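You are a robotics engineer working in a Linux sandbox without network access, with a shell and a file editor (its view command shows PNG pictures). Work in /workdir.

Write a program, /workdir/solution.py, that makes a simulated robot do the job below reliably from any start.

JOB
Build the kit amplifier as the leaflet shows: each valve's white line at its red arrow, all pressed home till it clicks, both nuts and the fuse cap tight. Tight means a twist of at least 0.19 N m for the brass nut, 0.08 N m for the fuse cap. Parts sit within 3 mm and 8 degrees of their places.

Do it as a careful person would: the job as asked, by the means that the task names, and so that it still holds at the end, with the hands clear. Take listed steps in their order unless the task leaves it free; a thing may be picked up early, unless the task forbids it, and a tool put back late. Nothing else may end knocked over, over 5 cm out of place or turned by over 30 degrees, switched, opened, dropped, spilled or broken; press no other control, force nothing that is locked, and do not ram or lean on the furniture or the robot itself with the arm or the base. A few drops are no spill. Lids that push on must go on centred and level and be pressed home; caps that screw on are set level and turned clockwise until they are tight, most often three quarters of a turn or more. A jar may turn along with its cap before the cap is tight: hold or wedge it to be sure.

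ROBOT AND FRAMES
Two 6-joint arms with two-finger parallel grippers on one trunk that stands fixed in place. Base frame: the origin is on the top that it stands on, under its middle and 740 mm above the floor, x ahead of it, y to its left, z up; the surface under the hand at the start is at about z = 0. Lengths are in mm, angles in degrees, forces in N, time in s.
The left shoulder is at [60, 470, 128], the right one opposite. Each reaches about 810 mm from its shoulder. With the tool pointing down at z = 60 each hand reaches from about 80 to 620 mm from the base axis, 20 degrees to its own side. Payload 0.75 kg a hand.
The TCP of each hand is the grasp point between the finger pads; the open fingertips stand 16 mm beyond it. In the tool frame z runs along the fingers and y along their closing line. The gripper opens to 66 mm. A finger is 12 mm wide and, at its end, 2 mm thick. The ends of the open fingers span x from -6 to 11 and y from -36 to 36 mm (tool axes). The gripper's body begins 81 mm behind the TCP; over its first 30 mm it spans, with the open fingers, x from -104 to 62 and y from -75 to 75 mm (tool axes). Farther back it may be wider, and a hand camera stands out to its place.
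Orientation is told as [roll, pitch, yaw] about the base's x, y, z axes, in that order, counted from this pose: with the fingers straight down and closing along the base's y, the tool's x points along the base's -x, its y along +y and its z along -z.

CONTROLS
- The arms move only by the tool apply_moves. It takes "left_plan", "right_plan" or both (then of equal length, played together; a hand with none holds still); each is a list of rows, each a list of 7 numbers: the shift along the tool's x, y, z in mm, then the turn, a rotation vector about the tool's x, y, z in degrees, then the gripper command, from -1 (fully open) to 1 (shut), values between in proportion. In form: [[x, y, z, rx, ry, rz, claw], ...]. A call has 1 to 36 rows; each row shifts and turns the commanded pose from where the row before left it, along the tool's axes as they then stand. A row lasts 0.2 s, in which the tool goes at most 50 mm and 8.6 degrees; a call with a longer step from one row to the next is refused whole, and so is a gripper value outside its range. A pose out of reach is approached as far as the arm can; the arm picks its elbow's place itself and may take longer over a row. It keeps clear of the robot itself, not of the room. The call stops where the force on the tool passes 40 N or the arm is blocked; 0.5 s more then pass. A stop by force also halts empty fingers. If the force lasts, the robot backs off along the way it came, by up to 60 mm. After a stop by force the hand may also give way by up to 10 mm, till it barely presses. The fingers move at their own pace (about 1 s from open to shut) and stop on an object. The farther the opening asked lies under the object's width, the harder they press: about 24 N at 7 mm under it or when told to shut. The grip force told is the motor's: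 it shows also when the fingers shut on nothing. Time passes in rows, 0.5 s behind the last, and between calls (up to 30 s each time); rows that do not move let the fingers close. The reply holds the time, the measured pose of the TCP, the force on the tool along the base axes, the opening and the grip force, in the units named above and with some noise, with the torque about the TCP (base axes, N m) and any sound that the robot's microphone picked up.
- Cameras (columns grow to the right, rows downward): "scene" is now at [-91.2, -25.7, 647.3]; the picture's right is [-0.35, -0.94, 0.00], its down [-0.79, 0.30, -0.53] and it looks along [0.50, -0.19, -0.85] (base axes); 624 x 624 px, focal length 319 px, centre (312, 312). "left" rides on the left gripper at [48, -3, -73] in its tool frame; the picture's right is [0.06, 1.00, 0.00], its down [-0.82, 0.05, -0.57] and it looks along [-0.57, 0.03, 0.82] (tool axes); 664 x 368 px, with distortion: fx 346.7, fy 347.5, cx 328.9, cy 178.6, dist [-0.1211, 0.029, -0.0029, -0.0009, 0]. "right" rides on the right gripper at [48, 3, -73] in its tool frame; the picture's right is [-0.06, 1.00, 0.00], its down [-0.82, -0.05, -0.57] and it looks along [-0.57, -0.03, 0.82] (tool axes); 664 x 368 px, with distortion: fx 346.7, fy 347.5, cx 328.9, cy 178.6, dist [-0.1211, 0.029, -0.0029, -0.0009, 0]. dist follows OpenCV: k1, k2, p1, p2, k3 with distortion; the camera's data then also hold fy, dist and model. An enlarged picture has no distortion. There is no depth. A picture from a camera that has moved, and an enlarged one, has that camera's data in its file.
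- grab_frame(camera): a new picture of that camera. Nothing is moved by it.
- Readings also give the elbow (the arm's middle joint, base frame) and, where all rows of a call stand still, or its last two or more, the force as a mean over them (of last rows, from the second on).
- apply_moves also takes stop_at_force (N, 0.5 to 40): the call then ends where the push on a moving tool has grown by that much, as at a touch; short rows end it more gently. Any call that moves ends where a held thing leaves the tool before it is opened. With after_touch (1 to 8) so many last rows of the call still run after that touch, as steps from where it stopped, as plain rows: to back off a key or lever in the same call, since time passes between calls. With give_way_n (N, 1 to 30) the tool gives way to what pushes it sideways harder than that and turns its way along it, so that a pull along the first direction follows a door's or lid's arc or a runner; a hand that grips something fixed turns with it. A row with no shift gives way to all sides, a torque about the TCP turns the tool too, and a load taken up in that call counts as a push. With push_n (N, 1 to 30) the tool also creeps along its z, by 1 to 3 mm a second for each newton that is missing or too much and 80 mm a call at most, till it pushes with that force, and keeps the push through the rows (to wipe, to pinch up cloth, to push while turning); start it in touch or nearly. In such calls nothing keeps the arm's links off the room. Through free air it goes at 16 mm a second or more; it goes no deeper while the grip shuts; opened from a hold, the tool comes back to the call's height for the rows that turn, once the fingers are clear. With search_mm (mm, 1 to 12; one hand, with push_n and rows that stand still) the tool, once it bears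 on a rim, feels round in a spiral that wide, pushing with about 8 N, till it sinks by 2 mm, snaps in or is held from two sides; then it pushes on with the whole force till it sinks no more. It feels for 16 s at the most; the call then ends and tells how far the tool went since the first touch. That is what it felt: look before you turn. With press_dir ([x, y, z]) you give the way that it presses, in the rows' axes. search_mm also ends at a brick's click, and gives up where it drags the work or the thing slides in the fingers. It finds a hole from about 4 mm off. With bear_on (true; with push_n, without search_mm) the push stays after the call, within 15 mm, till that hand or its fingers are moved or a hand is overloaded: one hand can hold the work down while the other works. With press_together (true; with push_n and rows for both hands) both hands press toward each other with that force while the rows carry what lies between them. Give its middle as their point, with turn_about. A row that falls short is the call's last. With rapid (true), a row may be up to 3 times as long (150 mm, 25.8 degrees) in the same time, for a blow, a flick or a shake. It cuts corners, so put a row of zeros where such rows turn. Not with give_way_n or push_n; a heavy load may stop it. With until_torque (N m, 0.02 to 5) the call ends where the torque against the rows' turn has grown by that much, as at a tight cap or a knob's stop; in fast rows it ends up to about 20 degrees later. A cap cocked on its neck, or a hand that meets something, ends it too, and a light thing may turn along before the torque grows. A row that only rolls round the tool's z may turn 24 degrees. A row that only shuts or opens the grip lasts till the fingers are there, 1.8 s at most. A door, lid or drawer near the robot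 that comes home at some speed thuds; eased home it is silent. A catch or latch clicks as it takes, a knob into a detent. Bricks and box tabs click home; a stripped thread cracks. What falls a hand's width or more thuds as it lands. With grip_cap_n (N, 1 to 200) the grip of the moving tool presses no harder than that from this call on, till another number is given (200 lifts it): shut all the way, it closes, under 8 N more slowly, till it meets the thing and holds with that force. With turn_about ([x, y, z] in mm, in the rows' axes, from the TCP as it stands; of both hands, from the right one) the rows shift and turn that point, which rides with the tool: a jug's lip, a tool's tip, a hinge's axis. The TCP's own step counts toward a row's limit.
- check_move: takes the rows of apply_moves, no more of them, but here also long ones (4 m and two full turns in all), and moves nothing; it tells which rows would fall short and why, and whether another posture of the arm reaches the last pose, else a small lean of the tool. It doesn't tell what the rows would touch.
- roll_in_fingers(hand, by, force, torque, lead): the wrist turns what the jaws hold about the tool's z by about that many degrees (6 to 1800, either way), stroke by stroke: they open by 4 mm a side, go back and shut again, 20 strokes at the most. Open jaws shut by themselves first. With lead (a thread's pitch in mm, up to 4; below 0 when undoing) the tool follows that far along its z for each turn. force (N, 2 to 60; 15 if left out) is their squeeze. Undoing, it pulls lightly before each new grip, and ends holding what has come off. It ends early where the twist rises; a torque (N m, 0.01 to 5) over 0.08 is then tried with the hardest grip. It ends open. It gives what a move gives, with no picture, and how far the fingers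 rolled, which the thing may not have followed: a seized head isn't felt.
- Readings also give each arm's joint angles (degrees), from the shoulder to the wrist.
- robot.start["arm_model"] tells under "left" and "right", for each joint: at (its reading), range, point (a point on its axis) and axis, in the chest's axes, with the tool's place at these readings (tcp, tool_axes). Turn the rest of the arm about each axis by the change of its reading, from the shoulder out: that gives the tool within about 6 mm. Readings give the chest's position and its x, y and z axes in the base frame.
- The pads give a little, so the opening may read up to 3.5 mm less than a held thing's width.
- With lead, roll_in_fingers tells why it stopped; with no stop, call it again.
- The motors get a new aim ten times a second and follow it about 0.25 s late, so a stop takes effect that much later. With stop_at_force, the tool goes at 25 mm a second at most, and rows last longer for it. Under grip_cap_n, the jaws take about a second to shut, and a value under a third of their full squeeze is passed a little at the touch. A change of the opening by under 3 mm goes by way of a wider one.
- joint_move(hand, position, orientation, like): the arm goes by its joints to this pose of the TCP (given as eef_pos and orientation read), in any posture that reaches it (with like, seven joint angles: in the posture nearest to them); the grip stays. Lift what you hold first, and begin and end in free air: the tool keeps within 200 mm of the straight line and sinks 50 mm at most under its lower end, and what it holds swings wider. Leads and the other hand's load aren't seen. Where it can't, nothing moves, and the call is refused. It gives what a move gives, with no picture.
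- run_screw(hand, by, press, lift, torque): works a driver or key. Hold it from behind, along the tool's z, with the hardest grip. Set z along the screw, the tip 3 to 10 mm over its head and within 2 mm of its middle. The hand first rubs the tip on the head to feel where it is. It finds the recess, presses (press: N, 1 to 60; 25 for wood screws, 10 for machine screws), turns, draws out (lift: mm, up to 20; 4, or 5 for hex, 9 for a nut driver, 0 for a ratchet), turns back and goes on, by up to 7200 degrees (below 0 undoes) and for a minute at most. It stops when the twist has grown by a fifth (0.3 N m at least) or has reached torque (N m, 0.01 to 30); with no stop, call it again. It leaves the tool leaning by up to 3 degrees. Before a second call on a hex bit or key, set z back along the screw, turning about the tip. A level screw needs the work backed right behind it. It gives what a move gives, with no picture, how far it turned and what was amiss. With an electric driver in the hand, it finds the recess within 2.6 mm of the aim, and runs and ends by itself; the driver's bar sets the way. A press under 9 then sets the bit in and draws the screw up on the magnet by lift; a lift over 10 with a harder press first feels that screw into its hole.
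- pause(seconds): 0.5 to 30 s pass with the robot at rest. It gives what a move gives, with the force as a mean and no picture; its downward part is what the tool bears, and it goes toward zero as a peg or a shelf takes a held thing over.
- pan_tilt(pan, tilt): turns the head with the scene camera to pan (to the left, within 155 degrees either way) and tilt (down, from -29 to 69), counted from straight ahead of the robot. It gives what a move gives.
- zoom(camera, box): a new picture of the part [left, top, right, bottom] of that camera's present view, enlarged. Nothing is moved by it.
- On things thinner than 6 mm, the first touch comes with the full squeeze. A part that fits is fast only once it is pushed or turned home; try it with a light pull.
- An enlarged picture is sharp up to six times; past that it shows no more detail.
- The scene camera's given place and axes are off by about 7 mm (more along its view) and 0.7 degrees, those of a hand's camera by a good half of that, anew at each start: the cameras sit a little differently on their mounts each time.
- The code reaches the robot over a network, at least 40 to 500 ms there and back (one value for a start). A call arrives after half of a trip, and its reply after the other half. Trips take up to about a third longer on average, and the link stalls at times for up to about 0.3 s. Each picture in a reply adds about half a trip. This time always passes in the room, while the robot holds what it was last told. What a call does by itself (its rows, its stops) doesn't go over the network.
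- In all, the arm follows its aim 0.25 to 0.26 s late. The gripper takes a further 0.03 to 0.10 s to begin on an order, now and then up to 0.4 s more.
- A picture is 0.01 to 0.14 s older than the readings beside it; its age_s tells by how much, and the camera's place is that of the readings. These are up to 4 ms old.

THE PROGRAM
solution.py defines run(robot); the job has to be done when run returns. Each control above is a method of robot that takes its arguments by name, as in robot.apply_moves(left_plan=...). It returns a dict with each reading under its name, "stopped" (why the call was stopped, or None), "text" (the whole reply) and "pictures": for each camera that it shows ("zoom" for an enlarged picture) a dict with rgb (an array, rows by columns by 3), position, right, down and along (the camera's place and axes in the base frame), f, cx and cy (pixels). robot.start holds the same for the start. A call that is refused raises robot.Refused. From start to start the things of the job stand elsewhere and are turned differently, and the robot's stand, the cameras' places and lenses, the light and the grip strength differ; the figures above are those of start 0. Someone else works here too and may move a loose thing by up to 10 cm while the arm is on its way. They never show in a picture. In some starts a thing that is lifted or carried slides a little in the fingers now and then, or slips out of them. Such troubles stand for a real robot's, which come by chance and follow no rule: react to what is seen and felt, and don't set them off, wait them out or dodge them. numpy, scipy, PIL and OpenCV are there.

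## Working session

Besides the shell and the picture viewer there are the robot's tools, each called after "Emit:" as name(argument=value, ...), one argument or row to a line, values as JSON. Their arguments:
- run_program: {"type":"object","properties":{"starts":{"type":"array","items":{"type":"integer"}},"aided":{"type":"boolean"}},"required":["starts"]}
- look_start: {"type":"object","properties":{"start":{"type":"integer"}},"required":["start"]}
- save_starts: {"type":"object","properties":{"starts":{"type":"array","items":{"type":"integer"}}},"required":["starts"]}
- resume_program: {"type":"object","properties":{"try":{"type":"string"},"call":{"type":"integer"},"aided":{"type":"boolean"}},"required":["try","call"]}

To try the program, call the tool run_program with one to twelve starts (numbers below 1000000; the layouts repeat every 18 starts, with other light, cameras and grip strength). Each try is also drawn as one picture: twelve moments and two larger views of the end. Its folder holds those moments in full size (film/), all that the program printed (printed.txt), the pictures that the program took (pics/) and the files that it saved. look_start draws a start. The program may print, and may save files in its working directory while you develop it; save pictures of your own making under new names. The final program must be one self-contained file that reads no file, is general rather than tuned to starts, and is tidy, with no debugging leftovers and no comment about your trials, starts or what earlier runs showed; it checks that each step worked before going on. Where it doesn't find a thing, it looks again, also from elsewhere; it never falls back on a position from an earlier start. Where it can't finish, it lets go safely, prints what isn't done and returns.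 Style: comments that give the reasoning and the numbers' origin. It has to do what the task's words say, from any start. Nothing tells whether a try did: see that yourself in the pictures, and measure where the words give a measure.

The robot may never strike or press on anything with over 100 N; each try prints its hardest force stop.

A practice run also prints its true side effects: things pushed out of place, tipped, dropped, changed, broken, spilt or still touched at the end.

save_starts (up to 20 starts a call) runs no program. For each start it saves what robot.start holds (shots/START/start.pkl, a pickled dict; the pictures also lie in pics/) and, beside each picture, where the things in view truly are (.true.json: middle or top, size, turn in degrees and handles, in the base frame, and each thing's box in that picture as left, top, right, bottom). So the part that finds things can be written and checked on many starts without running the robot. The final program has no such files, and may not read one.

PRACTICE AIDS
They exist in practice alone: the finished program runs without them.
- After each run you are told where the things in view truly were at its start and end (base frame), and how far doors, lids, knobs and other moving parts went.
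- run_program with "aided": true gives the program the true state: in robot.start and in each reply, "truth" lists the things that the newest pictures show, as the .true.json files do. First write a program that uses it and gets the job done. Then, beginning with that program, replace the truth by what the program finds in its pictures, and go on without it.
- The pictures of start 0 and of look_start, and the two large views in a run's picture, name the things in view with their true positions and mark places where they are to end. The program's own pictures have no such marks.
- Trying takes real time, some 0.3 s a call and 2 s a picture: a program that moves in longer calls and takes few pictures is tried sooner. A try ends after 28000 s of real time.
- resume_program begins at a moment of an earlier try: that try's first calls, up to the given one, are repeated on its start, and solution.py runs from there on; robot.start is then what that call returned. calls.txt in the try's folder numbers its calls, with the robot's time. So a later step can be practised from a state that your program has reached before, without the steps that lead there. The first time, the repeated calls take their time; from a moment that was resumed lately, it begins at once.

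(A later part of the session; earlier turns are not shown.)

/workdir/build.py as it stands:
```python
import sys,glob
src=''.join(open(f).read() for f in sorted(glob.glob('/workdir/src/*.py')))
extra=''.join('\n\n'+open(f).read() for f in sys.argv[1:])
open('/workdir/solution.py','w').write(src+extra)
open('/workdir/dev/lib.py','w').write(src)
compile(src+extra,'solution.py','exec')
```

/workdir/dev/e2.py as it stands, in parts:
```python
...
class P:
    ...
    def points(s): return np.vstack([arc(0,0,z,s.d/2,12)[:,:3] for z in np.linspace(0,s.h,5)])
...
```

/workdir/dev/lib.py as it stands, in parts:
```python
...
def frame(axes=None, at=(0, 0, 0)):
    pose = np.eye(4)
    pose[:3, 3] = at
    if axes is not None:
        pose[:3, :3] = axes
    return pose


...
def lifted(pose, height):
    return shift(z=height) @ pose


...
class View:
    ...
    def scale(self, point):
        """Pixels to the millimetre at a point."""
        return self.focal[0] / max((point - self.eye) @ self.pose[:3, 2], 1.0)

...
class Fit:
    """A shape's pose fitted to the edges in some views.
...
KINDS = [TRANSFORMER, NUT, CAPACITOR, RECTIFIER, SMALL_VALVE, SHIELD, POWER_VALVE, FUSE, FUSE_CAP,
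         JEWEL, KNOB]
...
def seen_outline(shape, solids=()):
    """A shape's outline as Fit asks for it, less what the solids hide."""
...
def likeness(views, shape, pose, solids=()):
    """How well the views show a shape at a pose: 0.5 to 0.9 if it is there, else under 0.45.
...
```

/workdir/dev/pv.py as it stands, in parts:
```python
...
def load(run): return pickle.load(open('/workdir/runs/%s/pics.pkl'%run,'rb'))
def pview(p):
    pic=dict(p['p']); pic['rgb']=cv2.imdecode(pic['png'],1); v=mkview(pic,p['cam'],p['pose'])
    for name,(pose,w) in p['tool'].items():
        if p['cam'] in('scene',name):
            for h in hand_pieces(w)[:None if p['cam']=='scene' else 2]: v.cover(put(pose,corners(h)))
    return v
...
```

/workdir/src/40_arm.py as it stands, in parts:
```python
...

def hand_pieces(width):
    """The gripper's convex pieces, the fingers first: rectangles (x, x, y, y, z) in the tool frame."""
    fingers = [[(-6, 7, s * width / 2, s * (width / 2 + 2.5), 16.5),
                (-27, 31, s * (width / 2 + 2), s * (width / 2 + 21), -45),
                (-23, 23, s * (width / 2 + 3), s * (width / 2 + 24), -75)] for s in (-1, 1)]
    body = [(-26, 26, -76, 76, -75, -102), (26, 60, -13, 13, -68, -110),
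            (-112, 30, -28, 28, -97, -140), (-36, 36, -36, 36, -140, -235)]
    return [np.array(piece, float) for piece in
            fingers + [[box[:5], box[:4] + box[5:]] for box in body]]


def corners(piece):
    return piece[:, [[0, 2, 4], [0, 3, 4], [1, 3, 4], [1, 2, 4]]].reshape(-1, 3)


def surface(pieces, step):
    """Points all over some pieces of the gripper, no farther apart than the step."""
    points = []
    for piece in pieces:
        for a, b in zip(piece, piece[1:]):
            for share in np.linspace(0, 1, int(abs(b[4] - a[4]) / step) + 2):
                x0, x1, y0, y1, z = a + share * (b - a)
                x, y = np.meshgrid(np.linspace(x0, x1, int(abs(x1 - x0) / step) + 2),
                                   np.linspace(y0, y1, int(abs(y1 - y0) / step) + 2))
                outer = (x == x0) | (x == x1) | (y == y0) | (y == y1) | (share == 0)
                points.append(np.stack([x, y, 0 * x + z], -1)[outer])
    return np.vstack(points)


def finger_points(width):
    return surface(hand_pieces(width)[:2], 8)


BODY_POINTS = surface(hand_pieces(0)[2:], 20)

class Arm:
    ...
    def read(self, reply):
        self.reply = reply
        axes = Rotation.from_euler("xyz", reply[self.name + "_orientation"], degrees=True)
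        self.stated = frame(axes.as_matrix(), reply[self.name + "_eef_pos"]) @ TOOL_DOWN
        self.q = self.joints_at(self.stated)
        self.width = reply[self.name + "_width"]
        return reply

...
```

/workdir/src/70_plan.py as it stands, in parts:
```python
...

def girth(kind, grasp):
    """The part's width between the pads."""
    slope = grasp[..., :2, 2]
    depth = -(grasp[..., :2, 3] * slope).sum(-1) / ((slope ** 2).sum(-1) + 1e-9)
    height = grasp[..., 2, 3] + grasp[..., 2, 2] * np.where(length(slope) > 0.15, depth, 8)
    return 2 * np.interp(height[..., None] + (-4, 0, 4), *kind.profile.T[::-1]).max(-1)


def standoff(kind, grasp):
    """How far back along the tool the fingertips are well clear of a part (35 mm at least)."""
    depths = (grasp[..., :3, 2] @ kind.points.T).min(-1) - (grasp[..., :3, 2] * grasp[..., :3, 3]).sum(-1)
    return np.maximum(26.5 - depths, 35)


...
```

```bash
cd /workdir && grep -E "contrast max" runs/015_start13/log.txt | cut -c1-120; cat src/20_edges.py
```

```text
 106.7 #48      contrast max 107 at 159 -> (np.float64(159.20856764454092), False)
 109.6 #50      contrast max 96 at 157 -> (np.float64(158.5941897947118), True)
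 145.4 #72      contrast max -0 at 149 -> (None, False)
 150.5 #74      contrast max -1 at 266 -> (None, False)
 158.6 #76      contrast max 104 at 24 -> (np.float64(24.635728015681025), False)
 161.7 #78      contrast max 109 at 24 -> (np.float64(24.564759636233955), True)


# ---------------------------------------------------------------------------------------------
# Pictures, and fitting the edges of a known shape to them
# ---------------------------------------------------------------------------------------------

def stated_pose(picture):
    u, _, v = np.linalg.svd(np.array([picture["right"], picture["down"], picture["along"]]).T)
    return frame(u @ v, picture["position"])


class View:
    """A picture with the best known pose of its camera."""

    def __init__(self, picture, camera):
        self.camera = camera
        self.rgb = picture["rgb"]
        self.stated = self.pose = stated_pose(picture)
        self.focal = np.array([picture["f"], picture.get("fy", picture["f"])])
        self.centre = np.array([picture["cx"], picture["cy"]])
        self.lens = picture.get("dist")
        self.size = np.array(self.rgb.shape[1::-1])
        # The square root evens out contrast between sunlit and shaded places; the blur takes
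        # the grain and the sharpening halos out.
        self.tone = cv2.GaussianBlur(np.sqrt(self.rgb.astype(np.float32) + 8) * 16, (0, 0), 0.8)
        self.covered = np.zeros(self.rgb.shape[:2], np.uint8)
        dx, dy = (cv2.Sobel(self.tone, -1, *order, scale=1 / 8) for order in ((1, 0), (0, 1)))
        xx, xy, yy = (np.einsum("ijk,ijk->ij", a, b) for a, b in ((dx, dx), (dx, dy), (dy, dy)))
        self.slopes = np.sqrt(xx + yy)
        # The edges' doubled direction as a vector: 1 long on a clear edge, 0 on plain ground.
        # Grain gives a squared slope of about 2; an edge of 6 counts half.
        self.field = np.dstack([xx - yy, 2 * xy]) / (xx + yy + 6)[..., None]

    @property
    def eye(self):
        return self.pose[:3, 3]

    def project(self, points):
        seen = put(inverse(self.pose), points)
        # Points far outside the picture are held back, as the lens formula folds over there.
        xy = np.clip(seen[..., :2] / np.maximum(seen[..., 2:], 1.0), -2, 2)
        if self.lens is not None:
            k1, k2, p1, p2, _ = self.lens
            x, y = xy[..., 0], xy[..., 1]
            r2 = x * x + y * y
            gain = 1 + k1 * r2 + k2 * r2 * r2
            xy = np.stack([x * gain + 2 * p1 * x * y + p2 * (r2 + 2 * x * x),
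                           y * gain + p1 * (r2 + 2 * y * y) + 2 * p2 * x * y], -1)
        return xy * self.focal + self.centre

    def rays(self, pixels):
        xy = (np.asarray(pixels, float) - self.centre) / self.focal
        if self.lens is not None:
            xy = cv2.undistortPoints(xy.reshape(-1, 1, 2), np.eye(3), np.array(self.lens)
                                     ).reshape(xy.shape)
        return unit(np.concatenate([xy, np.ones_like(xy[..., :1])], -1)) @ self.pose[:3, :3].T

    def on_level(self, pixels, z):
        rays = self.rays(pixels)
        return self.eye + rays * (z - self.eye[2]) / np.minimum(rays[..., 2:], -0.05)

    def scale(self, point):
        """Pixels to the millimetre at a point."""
        return self.focal[0] / max((point - self.eye) @ self.pose[:3, 2], 1.0)

    def shows(self, pixels, border=3):
        inside = ((pixels > border) & (pixels < self.size - 1 - border)).all(-1)
        at = np.clip(pixels, 0, self.size - 1).astype(int)
        return inside & (self.covered[at[..., 1], at[..., 0]] == 0)

    def cover(self, points):
        """Marks what a convex thing with these corners hides."""
        ahead = put(inverse(self.pose), points)[:, 2] > 5
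        if ahead.sum() > 2:
            hull = cv2.convexHull(self.project(points[ahead]).round().astype(np.int32))
            cv2.fillConvexPoly(self.covered, hull, 1)

    def without(self, solids):
        """The same view with what these solids fill left out."""
        view = copy.copy(self)
        view.covered = self.covered.copy()
        for solid in solids:
            view.cover(solid.corners())
        return view

    def sample(self, pixels, image=None):
        at = np.atleast_2d(pixels).astype(np.float32)
        at = at if at.ndim == 3 else at[:, None]
        values = cv2.remap(self.tone if image is None else image, at[..., 0], at[..., 1],
                           cv2.INTER_LINEAR, borderMode=cv2.BORDER_REPLICATE)
        return values.reshape(pixels.shape[:-1] + (-1,))


# An outline is an array with a row for each sample of an edge: its place and the edge's way.

def arc(x, y, z, radius, count, start=0, end=360):
    a = np.radians(start + (np.arange(count) + 0.5) / count * (end - start))
    c, s = np.cos(a), np.sin(a)
    return np.stack([x + radius * c, y + radius * s, z + 0 * c, -s, c, 0 * c], 1)


def stroke(a, b, count):
    a, b = np.array(a, float), np.array(b, float)
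    share = (np.arange(count)[:, None] + 0.5) / count
    return np.hstack([a + share * (b - a), np.tile(unit(b - a), (count, 1))])


def moved(pose, outline):
    return np.hstack([put(pose, outline[:, :3]), outline[:, 3:] @ pose[:3, :3].T])


def in_picture(view, outline):
    """Pixels and edge normals of an outline that is given in the base frame."""
    pixels = view.project(outline[:, :3])
    along = unit(view.project(outline[:, :3] + 0.1 * outline[:, 3:]) - pixels)
    return pixels, np.stack([-along[:, 1], along[:, 0]], 1)


def nearest_edges(view, pixels, normals, reach):
    """Offset along each normal to the most likely edge within reach, and that edge's weight."""
    steps = np.arange(-reach - 1, reach + 1.01, 0.5)
    lines = pixels[:, None] + steps[:, None] * normals[:, None]
    side = normals[:, None, ::-1] * (1.2, -1.2)
    profile = (view.sample(lines + side) + view.sample(lines - side)) / 2
    slope = length(profile[:, 2:] - profile[:, :-2])
    steps, middle = steps[2:-2], slope[:, 1:-1]
    peak = (middle >= slope[:, 2:]) & (middle > slope[:, :-2])
    # A strong edge counts no more than a clear one (slope 15), so that nearness decides.
    merit = peak * np.minimum(middle, 15) * np.exp(-0.5 * (steps / (0.6 * reach)) ** 2)
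    row, best = np.arange(len(pixels)), merit.argmax(1)
    a, b, c = slope[row, best], slope[row, best + 1], slope[row, best + 2]
    offset = steps[best] + np.clip(0.25 * (a - c) / np.minimum(a - 2 * b + c, -1e-6), -0.5, 0.5)
    return offset, np.clip((b - 2) / 8, 0, 1) * (merit.max(1) > 0)


class Fit:
    """A shape's pose fitted to the edges in some views.

    outline(view, pose) gives the edges that the view should show, in the shape's own frame.
    spread is how far the pose may lie from the guess: six deviations along the shape's axes,
    or their covariance. reaches are the search widths in pixels, one for each round.
    """

    def __init__(self, views, outline, guess, spread, reaches=(5, 4, 3, 2, 2), start=None):
        spread = np.asarray(spread, float)
        prior = np.diag(spread ** -2) if spread.ndim == 1 else np.linalg.inv(spread)
        self.pose = guess if start is None else start
        for reach in reaches:
            rows = np.vstack([self.measure(v, outline(v, self.pose), reach) for v in views])
            slopes, offsets, weights = rows[:, :6], rows[:, 6], rows[:, 7]
            drift, step = untwist(inverse(guess) @ self.pose), np.zeros(6)
            for _ in range(4):
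                miss = offsets - slopes @ step
                robust = weights / (1 + (miss / (0.3 * reach)) ** 2) ** 2
                # Neighbouring samples share their errors: each counts as good to 1 pixel only.
                self.information = slopes.T @ (robust[:, None] * slopes)
                step = np.linalg.solve(self.information + prior,
                                       slopes.T @ (robust * offsets) - prior @ drift)
            self.pose = self.pose @ twist(step)
        self.covariance = np.linalg.inv(self.information + prior)
        self.count = len(rows)
        self.hits = (weights * (abs(miss) < 0.9)).sum()
        self.support = self.hits / max(self.count, 1)

    def measure(self, view, outline, reach):
        placed = moved(self.pose, outline)
        pixels, normals = in_picture(view, placed)
        keep = view.shows(pixels)
        if not keep.any():
            return np.zeros((0, 8))
        offsets, weights = nearest_edges(view, pixels[keep], normals[keep], reach)
        slopes = np.stack([((view.project(placed[keep, :3] + 0.1 * axis) - pixels[keep])
                            * normals[keep]).sum(1) / 0.1 for axis in self.pose[:3, :3].T], 1)
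        turning = np.radians(np.cross(outline[keep, :3], slopes))
        return np.column_stack([slopes, turning, offsets, weights])


def doubled(normals):
    x, y = normals.T
    return np.stack([x * x - y * y, 2 * x * y], 1).astype(np.float32)


class EdgeMap:
    """A view's edges, shrunk and blurred, for sliding outlines over them.

    An outline scores +1 on clear edges of its own direction and -1 on edges across it, so that
    a tangle of other edges gives no more than plain ground does.
    """

    MARGIN = 120

    def __init__(self, view, shrink, blur=0.6):
        self.view, self.shrink = view, shrink
        field = cv2.GaussianBlur(view.field * (view.covered == 0)[..., None], (0, 0), blur * shrink)
        scaling = np.array([[1 / shrink, 0, self.MARGIN], [0, 1 / shrink, self.MARGIN]])
        field = cv2.warpAffine(field, scaling, (view.size / shrink).astype(int) + 2 * self.MARGIN)
        # Wood grain has a direction all over, which must not pass for an edge.
        field -= cv2.GaussianBlur(field, (0, 0), 4)
        self.field = np.ascontiguousarray(field.transpose(2, 0, 1))

    def busy(self, point, half):
        """Whether there are clear edges of all directions round a point: more than lines give."""
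        scale = self.view.scale(point) / self.shrink
        x, y = self.view.project(point) / self.shrink + self.MARGIN
        x0, x1, y0, y1 = np.maximum([x, x, y, y] + half * scale * np.array([-1, 1, -1, 1]), 0).astype(int)
        slanted = self.field[1, y0:y1, x0:x1]
        return min((slanted > 0.3).sum(), (slanted < -0.3).sum()) > 3 * scale

    def best(self, outline, reach):
        """The best mean score of an outline (base frame) within reach pixels, and its shift."""
        pixels, normals = in_picture(self.view, outline)
        n = min(int(reach / self.shrink) + 1, self.MARGIN // 2)
        side, count = 2 * n + 1, len(pixels)
        windows = np.lib.stride_tricks.sliding_window_view(self.field, (side, side), (1, 2))
        x, y = np.clip(np.round(pixels / self.shrink).astype(int) + self.MARGIN - n,
                       0, np.array(windows.shape[2:0:-1]) - 1).T
        scores = doubled(normals).ravel() @ windows[[0, 1], y[:, None], x[:, None]].reshape(-1, side ** 2)
        row, column = divmod(scores.argmax(), side)
        return scores.max() / max(count, 1), np.array([column - n, row - n]) * self.shrink


def agreement(view, outline):
    """The score of each sample of an outline (base frame) that the view shows, with a play of
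    0.6 mm to either side for what the shapes leave out."""
    pixels, normals = in_picture(view, outline)
    keep = view.shows(pixels)
    if not keep.any():
        return np.zeros(0)
    play = max(0.6 * view.scale(outline[:, :3].mean(0)), 0.7)
    lines = pixels[keep, None] + np.array([-play, 0, play])[:, None] * normals[keep, None]
    scores = (view.sample(lines, view.field) * doubled(normals[keep])[:, None]).sum(2)
    return (scores.max(1) + scores.mean(1)) / 2
```

```bash
cd /workdir && grep -n -E "TIGHTEN|stroke|apply_moves\]" runs/015_start9/log.txt | cut -c1-190 | head -50
```

```text
23: 135.8 #59       [apply_moves] the right tool went since the first touch: [-0.1, -1.0, -17.3] | stopped in row 2 (right hand): it sank and bears again, or is held from two sides
75: 320.4 #150 TIGHTEN brass nut right span 280 open 43.0 tilt 0
77: 340.9 #157     stroke 15 q7 -113 -> 167 M [0.06, 0.08, -0.03] F [-0.4, 0.9, -0.6] w 22.9 off [ 0.3 -0.2  0.2]
78: 368.3 #167     stroke 15 q7 -113 -> 167 M [-0.1, -0.1, -0.05] F [1.5, 1.3, -0.4] w 23.2 off [0.7 0.7 0.7]
79: 389.5 #173     stroke 15 q7 -113 -> 167 M [-0.07, 0.1, 0.13] F [5.2, 3.6, 0.5] w 23.0 off [0.7 1.1 1.1]
80: 415.1 #182     stroke 15 q7 -113 -> 167 M [0.02, -0.17, 0.13] F [2.3, 2.2, 0.0] w 22.8 off [0.7 0.8 0.4]
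81: 438.2 #189     stroke 15 q7 -113 -> 167 M [-0.1, 0.13, 0.1] F [6.0, 4.6, 2.2] w 23.0 off [0.6 0.8 1.1]
82: 457.3 #195     stroke 13 q7 -113 -> 127 M [-0.15, 0.06, -0.01] F [2.6, 5.0, 0.1] w 23.0 off [-0.   1.   0.6]
83: 475.3 #201     stroke 33 q7 -114 -> 15 M [-0.15, 0.08, 0.08] F [0.7, 0.5, 1.8] w 24.9 off [0.2 0.2 1.6]
84: 490.8 #206     stroke 33 q7 -113 -> 14 M [-0.17, 0.08, 0.1] F [1.3, 0.0, 0.0] w 23.3 off [0.  0.2 1.5]
85: 510.7 #213     stroke 33 q7 -114 -> 15 M [0.18, -0.04, 0.14] F [-1.0, -2.3, -0.3] w 22.9 off [0.9 0.5 0.8]
86: 533.4 #221     stroke 33 q7 -113 -> 15 M [-0.19, 0.09, 0.03] F [2.1, 2.0, 2.0] w 23.3 off [-0.8 -0.6  1.4]
87: 549.5 #226     stroke 33 q7 -113 -> 14 M [0.14, 0.07, 0.4] F [0.4, -1.6, 0.5] w 23.3 off [0.8 0.3 1. ]
88: 566.7 #231     stroke 33 q7 -113 -> 15 M [-0.24, 0.16, 0.06] F [-14.9, -14.4, 10.3] w 0.0 off [-9.1 -9.6  2.3]
89: 576.6 #236       [apply_moves] stopped in row 4 (right hand): the torque grew by the amount asked
90: 576.6 #236     stroke 33 q7 -113 -> -108 M [0.0, -0.01, -0.15] F [0.5, 0.5, 0.9] w 23.4 off [0.7 4.6 1.5]
91: 595.0 #246       [apply_moves] stopped in row 13 (right hand): the torque grew by the amount asked
92: 595.0 #246     stroke 33 q7 -113 -> -68 M [-0.31, 0.02, -0.09] F [2.8, 5.3, 2.1] w 0.0 off [-9.4 18.2  2.2]
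93: 613.0 #254       [apply_moves] stopped in row 31 (right hand): the held thing left the tool
94: 613.0 #254     stroke 33 q7 -113 -> -2 M [-0.09, 0.12, -0.11] F [0.8, 0.9, 1.8] w 0.1 off [ -6.5 -11.7   2.5]
95: 629.3 #262       [apply_moves] stopped in row 17 (right hand): the held thing left the tool
96: 629.3 #262     stroke 33 q7 -113 -> -54 M [-0.02, 0.06, -0.08] F [1.8, 1.1, 1.1] w 0.0 off [-3.  18.1  2.8]
97: 647.4 #270       [apply_moves] stopped in row 30 (right hand): the held thing left the tool
98: 647.4 #270     stroke 33 q7 -113 -> -4 M [-0.01, 0.12, -0.08] F [1.1, 0.2, 4.2] w 0.0 off [ -5.5 -14.    1.8]
99: 663.8 #279       [apply_moves] stopped in row 11 (right hand): the held thing left the tool
100: 663.8 #279     stroke 33 q7 -113 -> -81 M [-0.04, 0.1, -0.1] F [2.5, 1.0, -0.5] w 0.0 off [-9.2 15.1  1.7]
101: 678.3 #287       [apply_moves] stopped in row 10 (right hand): the held thing left the tool
102: 678.3 #287     stroke 33 q7 -114 -> -83 M [-0.04, 0.05, -0.07] F [1.2, 2.2, 0.6] w 0.0 off [-9.4 14.6  1.5]
103: 689.6 #293       [apply_moves] stopped in row 11 (right hand): the held thing left the tool
104: 689.6 #293     stroke 33 q7 -113 -> -82 M [-0.08, 0.08, -0.08] F [1.1, 0.9, 1.2] w 0.0 off [-9.4 14.5  1.8]
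105: 705.1 #301       [apply_moves] stopped in row 18 (right hand): the held thing left the tool
106: 705.1 #301     stroke 33 q7 -113 -> -54 M [-0.07, 0.01, -0.08] F [1.2, 2.0, 0.7] w 0.2 off [-1.3 16.3  3.2]
107: 721.9 #308       [apply_moves] stopped in row 30 (right hand): the held thing left the tool
108: 721.9 #308     stroke 33 q7 -113 -> -6 M [-0.02, 0.03, -0.07] F [1.5, 1.0, 1.0] w 0.0 off [7.5 4.  1.8]
113: 746.8 #330 TIGHTEN brass nut right span 280 open 43.0 tilt 0
115: 787.7 #339       [apply_moves] stopped in row 9 (right hand): the held thing left the tool
116: 787.7 #339     stroke 15 q7 -121 -> -80 M [0.01, 0.0, -0.07] F [-2.0, -1.7, -0.9] w 0.0 off [  9.3 -11.5   1.2]
117: 800.3 #346       [apply_moves] stopped in row 8 (right hand): the held thing left the tool
118: 800.3 #346     stroke 15 q7 -121 -> -80 M [-0.07, 0.05, -0.1] F [1.0, 1.3, 0.2] w 0.2 off [ 10.3 -11.1   1.4]
119: 814.5 #354       [apply_moves] stopped in row 10 (right hand): the held thing left the tool
120: 814.5 #354     stroke 15 q7 -121 -> -76 M [-0.01, 0.01, -0.07] F [0.1, -0.2, 0.0] w 0.1 off [  9.7 -11.5   1.9]
121: 829.8 #363       [apply_moves] stopped in row 8 (right hand): the held thing left the tool
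122: 829.8 #363     stroke 15 q7 -121 -> -80 M [-0.07, 0.02, -0.08] F [0.7, 0.1, -0.2] w 0.1 off [ 10.2 -11.2   2.4]
123: 841.9 #370       [apply_moves] stopped in row 7 (right hand): the torque grew by the amount asked
124: 841.9 #370     stroke 15 q7 -120 -> -97 M [-0.12, 0.02, -0.07] F [2.2, 0.0, 1.2] w 0.2 off [ 11.5 -10.2   1.9]
```

```bash
cd /workdir && sed -n 1,200p runs/015_start14/log.txt | grep -v -E "^ *[0-9.]+ #[0-9]{1,2} +chassis (left|right|scene) sup 0.[6-9]" | cut -c1-190 | head -40; cat src/30_chassis.py | head -60
```

```text
  51.7 #29 SURVEY
  51.7 #39    missing [] racks 3 leaflets 2 fallen [] min score 0.61
  51.7 #39 PICK fuse right at [ 312.9 -419.2   20. ] lean 0 tilt 0 open 24.0 score 0.64
  72.7 #41    look locate 0.67 moved(tool) [ 0.4 -0.3  0. ] turn 0.0 w 24.1 true-mine [ 0.4 -0.6 -0. ] yaw -90 tilt 0 z [4.0, 36.0]
  79.7 #46    look check_hold 0.44 moved(tool) [7.1 1.4 0. ] turn 0.2 w 5.4 true-mine [ 0.1 -7.4 -0.4] yaw -90 tilt 0 z [28.0, 60.0]
  79.7 #46 MOUNT fuse [115. -68.]
  86.2 #48    look check_hold 0.10 moved(tool) [-0.  -0.1 -0. ] turn 0.1 w 5.4 true-mine [ 4.3  5.5 -0.3] yaw -90 tilt 0 z [79.0, 111.0]
  86.2 #49    chassis right sup 0.38 hits 42 [ 0.  -0.7  0.3 -0.  -0.   0.1] UNSOUND (False,) False
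  86.2 #49    chassis right sup 0.40 hits 43 [ 0.  -0.7  0.2 -0.  -0.   0.1] UNSOUND (True,) False
  86.2 #49 RECOVER Trouble('the chassis is not where it was seen') ['build', 'advance', 'deliver', 'mount', 'sight_chassis']
  88.7 #50 SET DOWN [ 225. -305.    0.]
  96.8 #52    look check_hold 0.31 moved(tool) [-5.3 -2.   0. ] turn 0.1 w 5.4 true-mine [ 0.  -1.9 -0.2] yaw -90 tilt 0 z [13.0, 45.0]
 100.7 #54      lower -3  F [-1.1, -2.2, 8.6] [-0.11, 0.13, 0.07] w 5.4 
 103.5 #57    look <lambda> 0.64 moved(tool) [-2.3  0.3 -0. ] turn 0.0 w 24.1 true-mine [ 0.6  0.2 -0. ] yaw -90 tilt 0 z [0.0, 32.0]
 103.5 #57 SURVEY
 108.5 #68    missing [] racks 3 leaflets 2 fallen [] min score 0.61
 108.5 #68 PICK fuse right at [ 226.7 -303.9   16. ] lean 0 tilt 0 open 24.0 score 0.64
 119.4 #70    look locate 0.67 moved(tool) [-1.7 -1.6 -0. ] turn 0.0 w 24.1 true-mine [0.6 0.3 0. ] yaw -90 tilt 0 z [0.0, 32.0]
 126.0 #75    look check_hold 0.36 moved(tool) [ 0.2 -0.1  0. ] turn 0.1 w 5.2 true-mine [-0.  -0.5 -0.6] yaw -90 tilt 1 z [24.0, 57.0]
 126.0 #75 MOUNT fuse [115. -68.]
 132.0 #77    look check_hold 0.55 moved(tool) [-0.3 -0.8 -0. ] turn 0.2 w 5.1 true-mine [-0.4  0.3  0.1] yaw -90 tilt 2 z [77.0, 109.0]
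 132.0 #78    chassis right sup 0.35 hits 31 [-0.8 -1.  -0.4  0.   0.   0.2] UNSOUND (False,) False
 132.0 #78    chassis right sup 0.33 hits 30 [-0.8 -1.  -0.4 -0.   0.   0.2] UNSOUND (True,) False
 132.0 #78 RECOVER Trouble('the chassis is not where it was seen') ['build', 'advance', 'deliver', 'mount', 'sight_chassis']
 134.4 #79 SET DOWN [ 105. -215.    0.]
 141.3 #81    look check_hold 0.55 moved(tool) [-0.6 -0.7  0.1] turn 0.2 w 5.1 true-mine [-0.1 -0.9 -0.6] yaw -90 tilt 1 z [15.0, 47.0]
 144.9 #83      lower -3  F [0.1, -2.2, 7.8] [-0.05, -0.03, 0.03] w 5.1 
 147.7 #86    look <lambda> 0.63 moved(tool) [ 0.4  1.6 -0. ] turn 0.0 w 24.5 true-mine [-0.1 -0.   0. ] yaw -90 tilt 0 z [0.0, 32.0]
 147.7 #86 SURVEY
 154.7 #97    missing [] racks 3 leaflets 2 fallen [] min score 0.61
 154.7 #97 PICK fuse right at [ 106.3 -213.1   16. ] lean 0 tilt 0 open 24.0 score 0.64
 168.2 #99    look locate 0.66 moved(tool) [-1.  -2.1  0. ] turn 0.0 w 24.5 true-mine [-0.3  0.6  0. ] yaw -90 tilt 0 z [0.0, 32.0]
 177.3 #106    look check_hold 0.37 moved(tool) [-0.2  0.  -0. ] turn 0.2 w 4.8 true-mine [0.3 0.4 0.3] yaw -90 tilt 0 z [25.0, 57.0]
 177.3 #106 MOUNT fuse [115. -68.]
 182.2 #108    look check_hold 0.47 moved(tool) [-0.2  0.1 -0. ] turn 0.1 w 4.8 true-mine [-0.6 -0.4  1.2] yaw -90 tilt 0 z [80.0, 112.0]
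 182.2 #109    chassis right sup 0.34 hits 32 [-0.  -0.6  0.1 -0.  -0.   0.2] UNSOUND (False,) False
 182.2 #109    chassis right sup 0.32 hits 30 [ 0.  -0.5  0.2 -0.  -0.   0.2] UNSOUND (True,) False
 182.2 #109 RECOVER Trouble('the chassis is not where it was seen') ['build', 'advance', 'deliver', 'mount', 'sight_chassis']
 184.8 #110 SET DOWN [ 225. -305.    0.]
 188.9 #112    look check_hold 0.38 moved(tool) [-0.1 -0.1 -0. ] turn 0.1 w 4.8 true-mine [0.2 0.1 0.9] yaw -90 tilt 0 z [15.0, 47.0]


# ---------------------------------------------------------------------------------------------
# The chassis. Its frame lies on the table under its middle, x along it, y toward the back row.
# All sizes of the kit were measured in camera pictures taken from several sides.
# ---------------------------------------------------------------------------------------------

PLATE = 50.0
STUDS = [(-113, 58), (113, 58)]
CAPACITOR_SOCKETS = [(-53, 62), (53, 62)]
RECTIFIER_SOCKET = (0, 56)
POWER_SOCKETS = [(-100, -12), (100, -12)]
SMALL_SOCKETS = [(-35, -8), (35, -8)]
SHAFTS = [(-30, -66), (30, -66)]
LAMP, FUSE_HOLDER = (-115, -68), (115, -68)

# Sockets: place, outer radius, height, radius of the hole, distance of the red arrow's tip.
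SOCKETS = ([(at, 14.75, 8.7, 8.4, None) for at in CAPACITOR_SOCKETS]
           + [(at, 17.9, 10.7, 9.5, 21.1) for at in POWER_SOCKETS + [RECTIFIER_SOCKET]]
           + [(at, 11.4, 7.7, 6.0, 14.5) for at in SMALL_SOCKETS])


def flat_marks():
    """Edges of the chassis that look the same from every side."""
    edges = [arc(*LAMP, 51.5, 9.5, 16), arc(*LAMP, 61, 4.6, 12),
             arc(*FUSE_HOLDER, 68, 6.5, 12), arc(*FUSE_HOLDER, 68, 3.7, 8)]
    edges += [stroke((x + s * 5.2, y - 2.5, 52), (x + s * 5.2, y + 2.5, 52), 3)
              for x, y in SHAFTS for s in (-1, 1)]
    for (x, y), radius, height, hole, arrow in SOCKETS:
        edges.append(arc(x, y, PLATE + height, radius, int(2 * radius)))
        edges.append(arc(x, y, PLATE + height, hole, 14, *((-30, 210) if arrow else (0, 360))))
        if arrow:
            tip, left, right = [(x + dx, y - arrow - dy, PLATE)
                                for dx, dy in ((0, 0), (-3.26, 5.3), (3.26, 5.3))]
            edges += [stroke(tip, left, 3), stroke(left, right, 3), stroke(right, tip, 3)]
    for side in (-1, 1):
        edges += [arc(side * 142.8, y, PLATE + 0.5, 2.1, 6) for y in (-88.4, 14.9, 88.4)]
        edges += [stroke((side * 149.8, -90, PLATE), (side * 149.8, 90, PLATE), 16),
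                  stroke((-145, side * 94.6, PLATE), (145, side * 94.6, PLATE), 24)]
    return np.vstack(edges)


FLAT_MARKS = flat_marks()


def chassis_outline(eye):
    """The bare chassis's edges as seen from a point in its own frame."""
    edges = [FLAT_MARKS]
    for at, radius in [s[:2] for s in SOCKETS] + [(FUSE_HOLDER, 10.3)]:
        facing = heading(eye[:2] - at)
        edges.append(arc(*at, PLATE, radius, 10, facing - 60, facing + 60))
    for at in STUDS:
        across = 2.93 * unit(np.cross(eye - (*at, 0), EZ))
        edges += [stroke((*at, PLATE + 5) + s * across, (*at, 90) + s * across, 8) for s in (-1, 1)]
    return np.vstack(edges)


def chassis_candidates(view):
    """Rough poses of the chassis, the likeliest first, by matching a sketch of its top."""
    step = 2.5
```

```bash
cd /workdir && python3 - <<'E'
import re
p='src/40_arm.py'; s=open(p).read()
old=s[s.index('def hand_pieces'):s.index('def corners')]
new='''def hand_pieces(width):
    """The gripper's convex pieces: two fingers, their two carriages and the body. Each is a pair
    of rectangles (x, x, y, y, z) in the tool frame."""
    tips, roots, carriages = ([(x0, x1, s * (width / 2 + y0), s * (width / 2 + y1), z) for s in (-1, 1)]
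                              for x0, x1, y0, y1, z in
                              ((-6, 7, 0, 2.5, 16.5), (-27, 31, 2, 21, -45), (-23, 23, 3, 24, -75)))
    body = [(-26, 26, -76, 76, -75, -102), (26, 60, -13, 13, -68, -110),
            (-112, 30, -28, 28, -97, -140), (-36, 36, -36, 36, -140, -235)]
    return np.array([*zip(tips, roots), *zip(roots, carriages),
                     *[(box[:5], box[:4] + box[5:]) for box in body]], float)


'''
s=s.replace(old,new)
old=s[s.index('    points = []\n    for piece in pieces'):s.index('def finger_points')]
new='''    points = []
    for a, b in pieces:
        for share in np.linspace(0, 1, int(abs(b[4] - a[4]) / step) + 2):
            x0, x1, y0, y1, z = a + share * (b - a)
            x, y = np.meshgrid(np.linspace(x0, x1, int(abs(x1 - x0) / step) + 2),
                               np.linspace(y0, y1, int(abs(y1 - y0) / step) + 2))
            outer = (x == x0) | (x == x1) | (y == y0) | (y == y1) | (share == 0)
            points.append(np.stack([x, y, 0 * x + z], -1)[outer])
    return np.vstack(points)


'''
s=s.replace(old,new)
s=s.replace('return surface(hand_pieces(width)[:2], 8)','pieces = hand_pieces(width)\n    return np.vstack([surface(pieces[:2], 8), surface(pieces[2:4], 16)])').replace('surface(hand_pieces(0)[2:], 20)','surface(hand_pieces(0)[4:], 20)')
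open(p,'w').write(s)
p='src/70_plan.py'; s=open(p).read()
old=s[s.index('def girth'):s.index('def standoff')]
s=s.replace(old,'''def girth(kind, grasp):
    """The part's width between the pads, whose ends lie about 10 mm beyond the TCP."""
    height = grasp[..., 2, 3] + 10 * grasp[..., 2, 2]
    return 2 * np.interp(height[..., None] + (-5, 0, 5), *kind.profile.T[::-1]).max(-1)


''')
open(p,'w').write(s)
E
python3 build.py && python3 dev/pv.py 015_start14 49 48 46 109 && cat > tmp/h1.py <<'E'
import sys; sys.path[:0]=['/workdir/dev']
from pv import *
for run in sys.argv[1:]:
  for p in load(run):
    if p['tag']!='check_hold' or 'kind' not in p: continue
    k=KINDS[p['kind']]; v=pview(p); g=p['guess']
    out=[]
    for dz in np.arange(-8,8.1,2):
        pose=Fit([v],seen_outline(k),lifted(g,dz),0.1*np.array([1,1,1,1.5,1.5,.1]),max(v.scale(g[:3,3])/1.7,1)*np.array([3,2,2])).pose
        out.append(likeness([v],k,pose))
    print(p['n'],k.name[:10].ljust(10),np.round(np.array(out)*100).astype(int))
E
python3 tmp/h1.py 015_start10 015_start13 | head -50
```

```text
48 capacitor  [33 44 54 80 80 56 45 37 25]
50 capacitor  [42 53 64 74 68 45 36 27 12]
59 capacitor  [42 43 49 58 61 52 46 33 26]
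71 capacitor  [27 28 42 49 75 71 48 35 26]
73 capacitor  [33 45 50 74 81 58 45 37 27]
88 capacitor  [32 42 52 62 75 66 53 48 38]
90 capacitor  [37 44 52 61 69 64 46 40 29]
97 capacitor  [50 58 64 74 78 72 48 44 31]
111 rectifier  [34 35 48 61 63 55 49 46 40]
123 rectifier  [30 31 30 37 47 58 67 57 48]
133 rectifier  [ 3 14 22 49 55 55 52 46 43]
136 rectifier  [31 27 35 39 54 57 51 50 46]
143 rectifier  [36 36 43 49 60 58 49 47 41]
154 power valv [37 40 45 54 60 55 47 40 37]
166 power valv [48 59 61 63 49 47 41 39 35]
180 power valv [37 42 53 65 63 57 53 48 40]
186 power valv [23 23 40 45 61 55 51 42 35]
195 power valv [50 53 57 65 55 45 41 37 31]
210 power valv [28 30 34 40 59 54 48 43 28]
219 power valv [23 32 44 57 61 50 35 24 21]
237 power valv [32 41 48 47 61 59 50 47 44]
243 power valv [57 56 62 56 49 45 45 40 29]
251 power valv [25 33 41 54 53 49 51 42 38]
46 small valv [31 36 52 60 59 47 34 31 26]
52 small valv [34 40 43 54 57 54 39 28 25]
59 small valv [22 30 35 62 61 57 37 33 28]
70 small valv [23 29 53 62 61 57 42 42 29]
80 small valv [-7 -2 40 42 57 54 38 35 34]
89 small valv [ 3  8 15 23 51 50 39 30 28]
99 valve shie [36 31 39 70 72 71 45 34 30]
101 valve shie [ 4 -2 10 23 59 56 37 28 24]
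114 valve shie [14 14 21 45 55 55 36 16 31]
126 valve shie [51 54 60 67 67 44 39 37 37]
128 valve shie [47 47 11 24 32 37 35 35 19]
138 valve shie [56 21 30 41 48 46 37 29 37]
```

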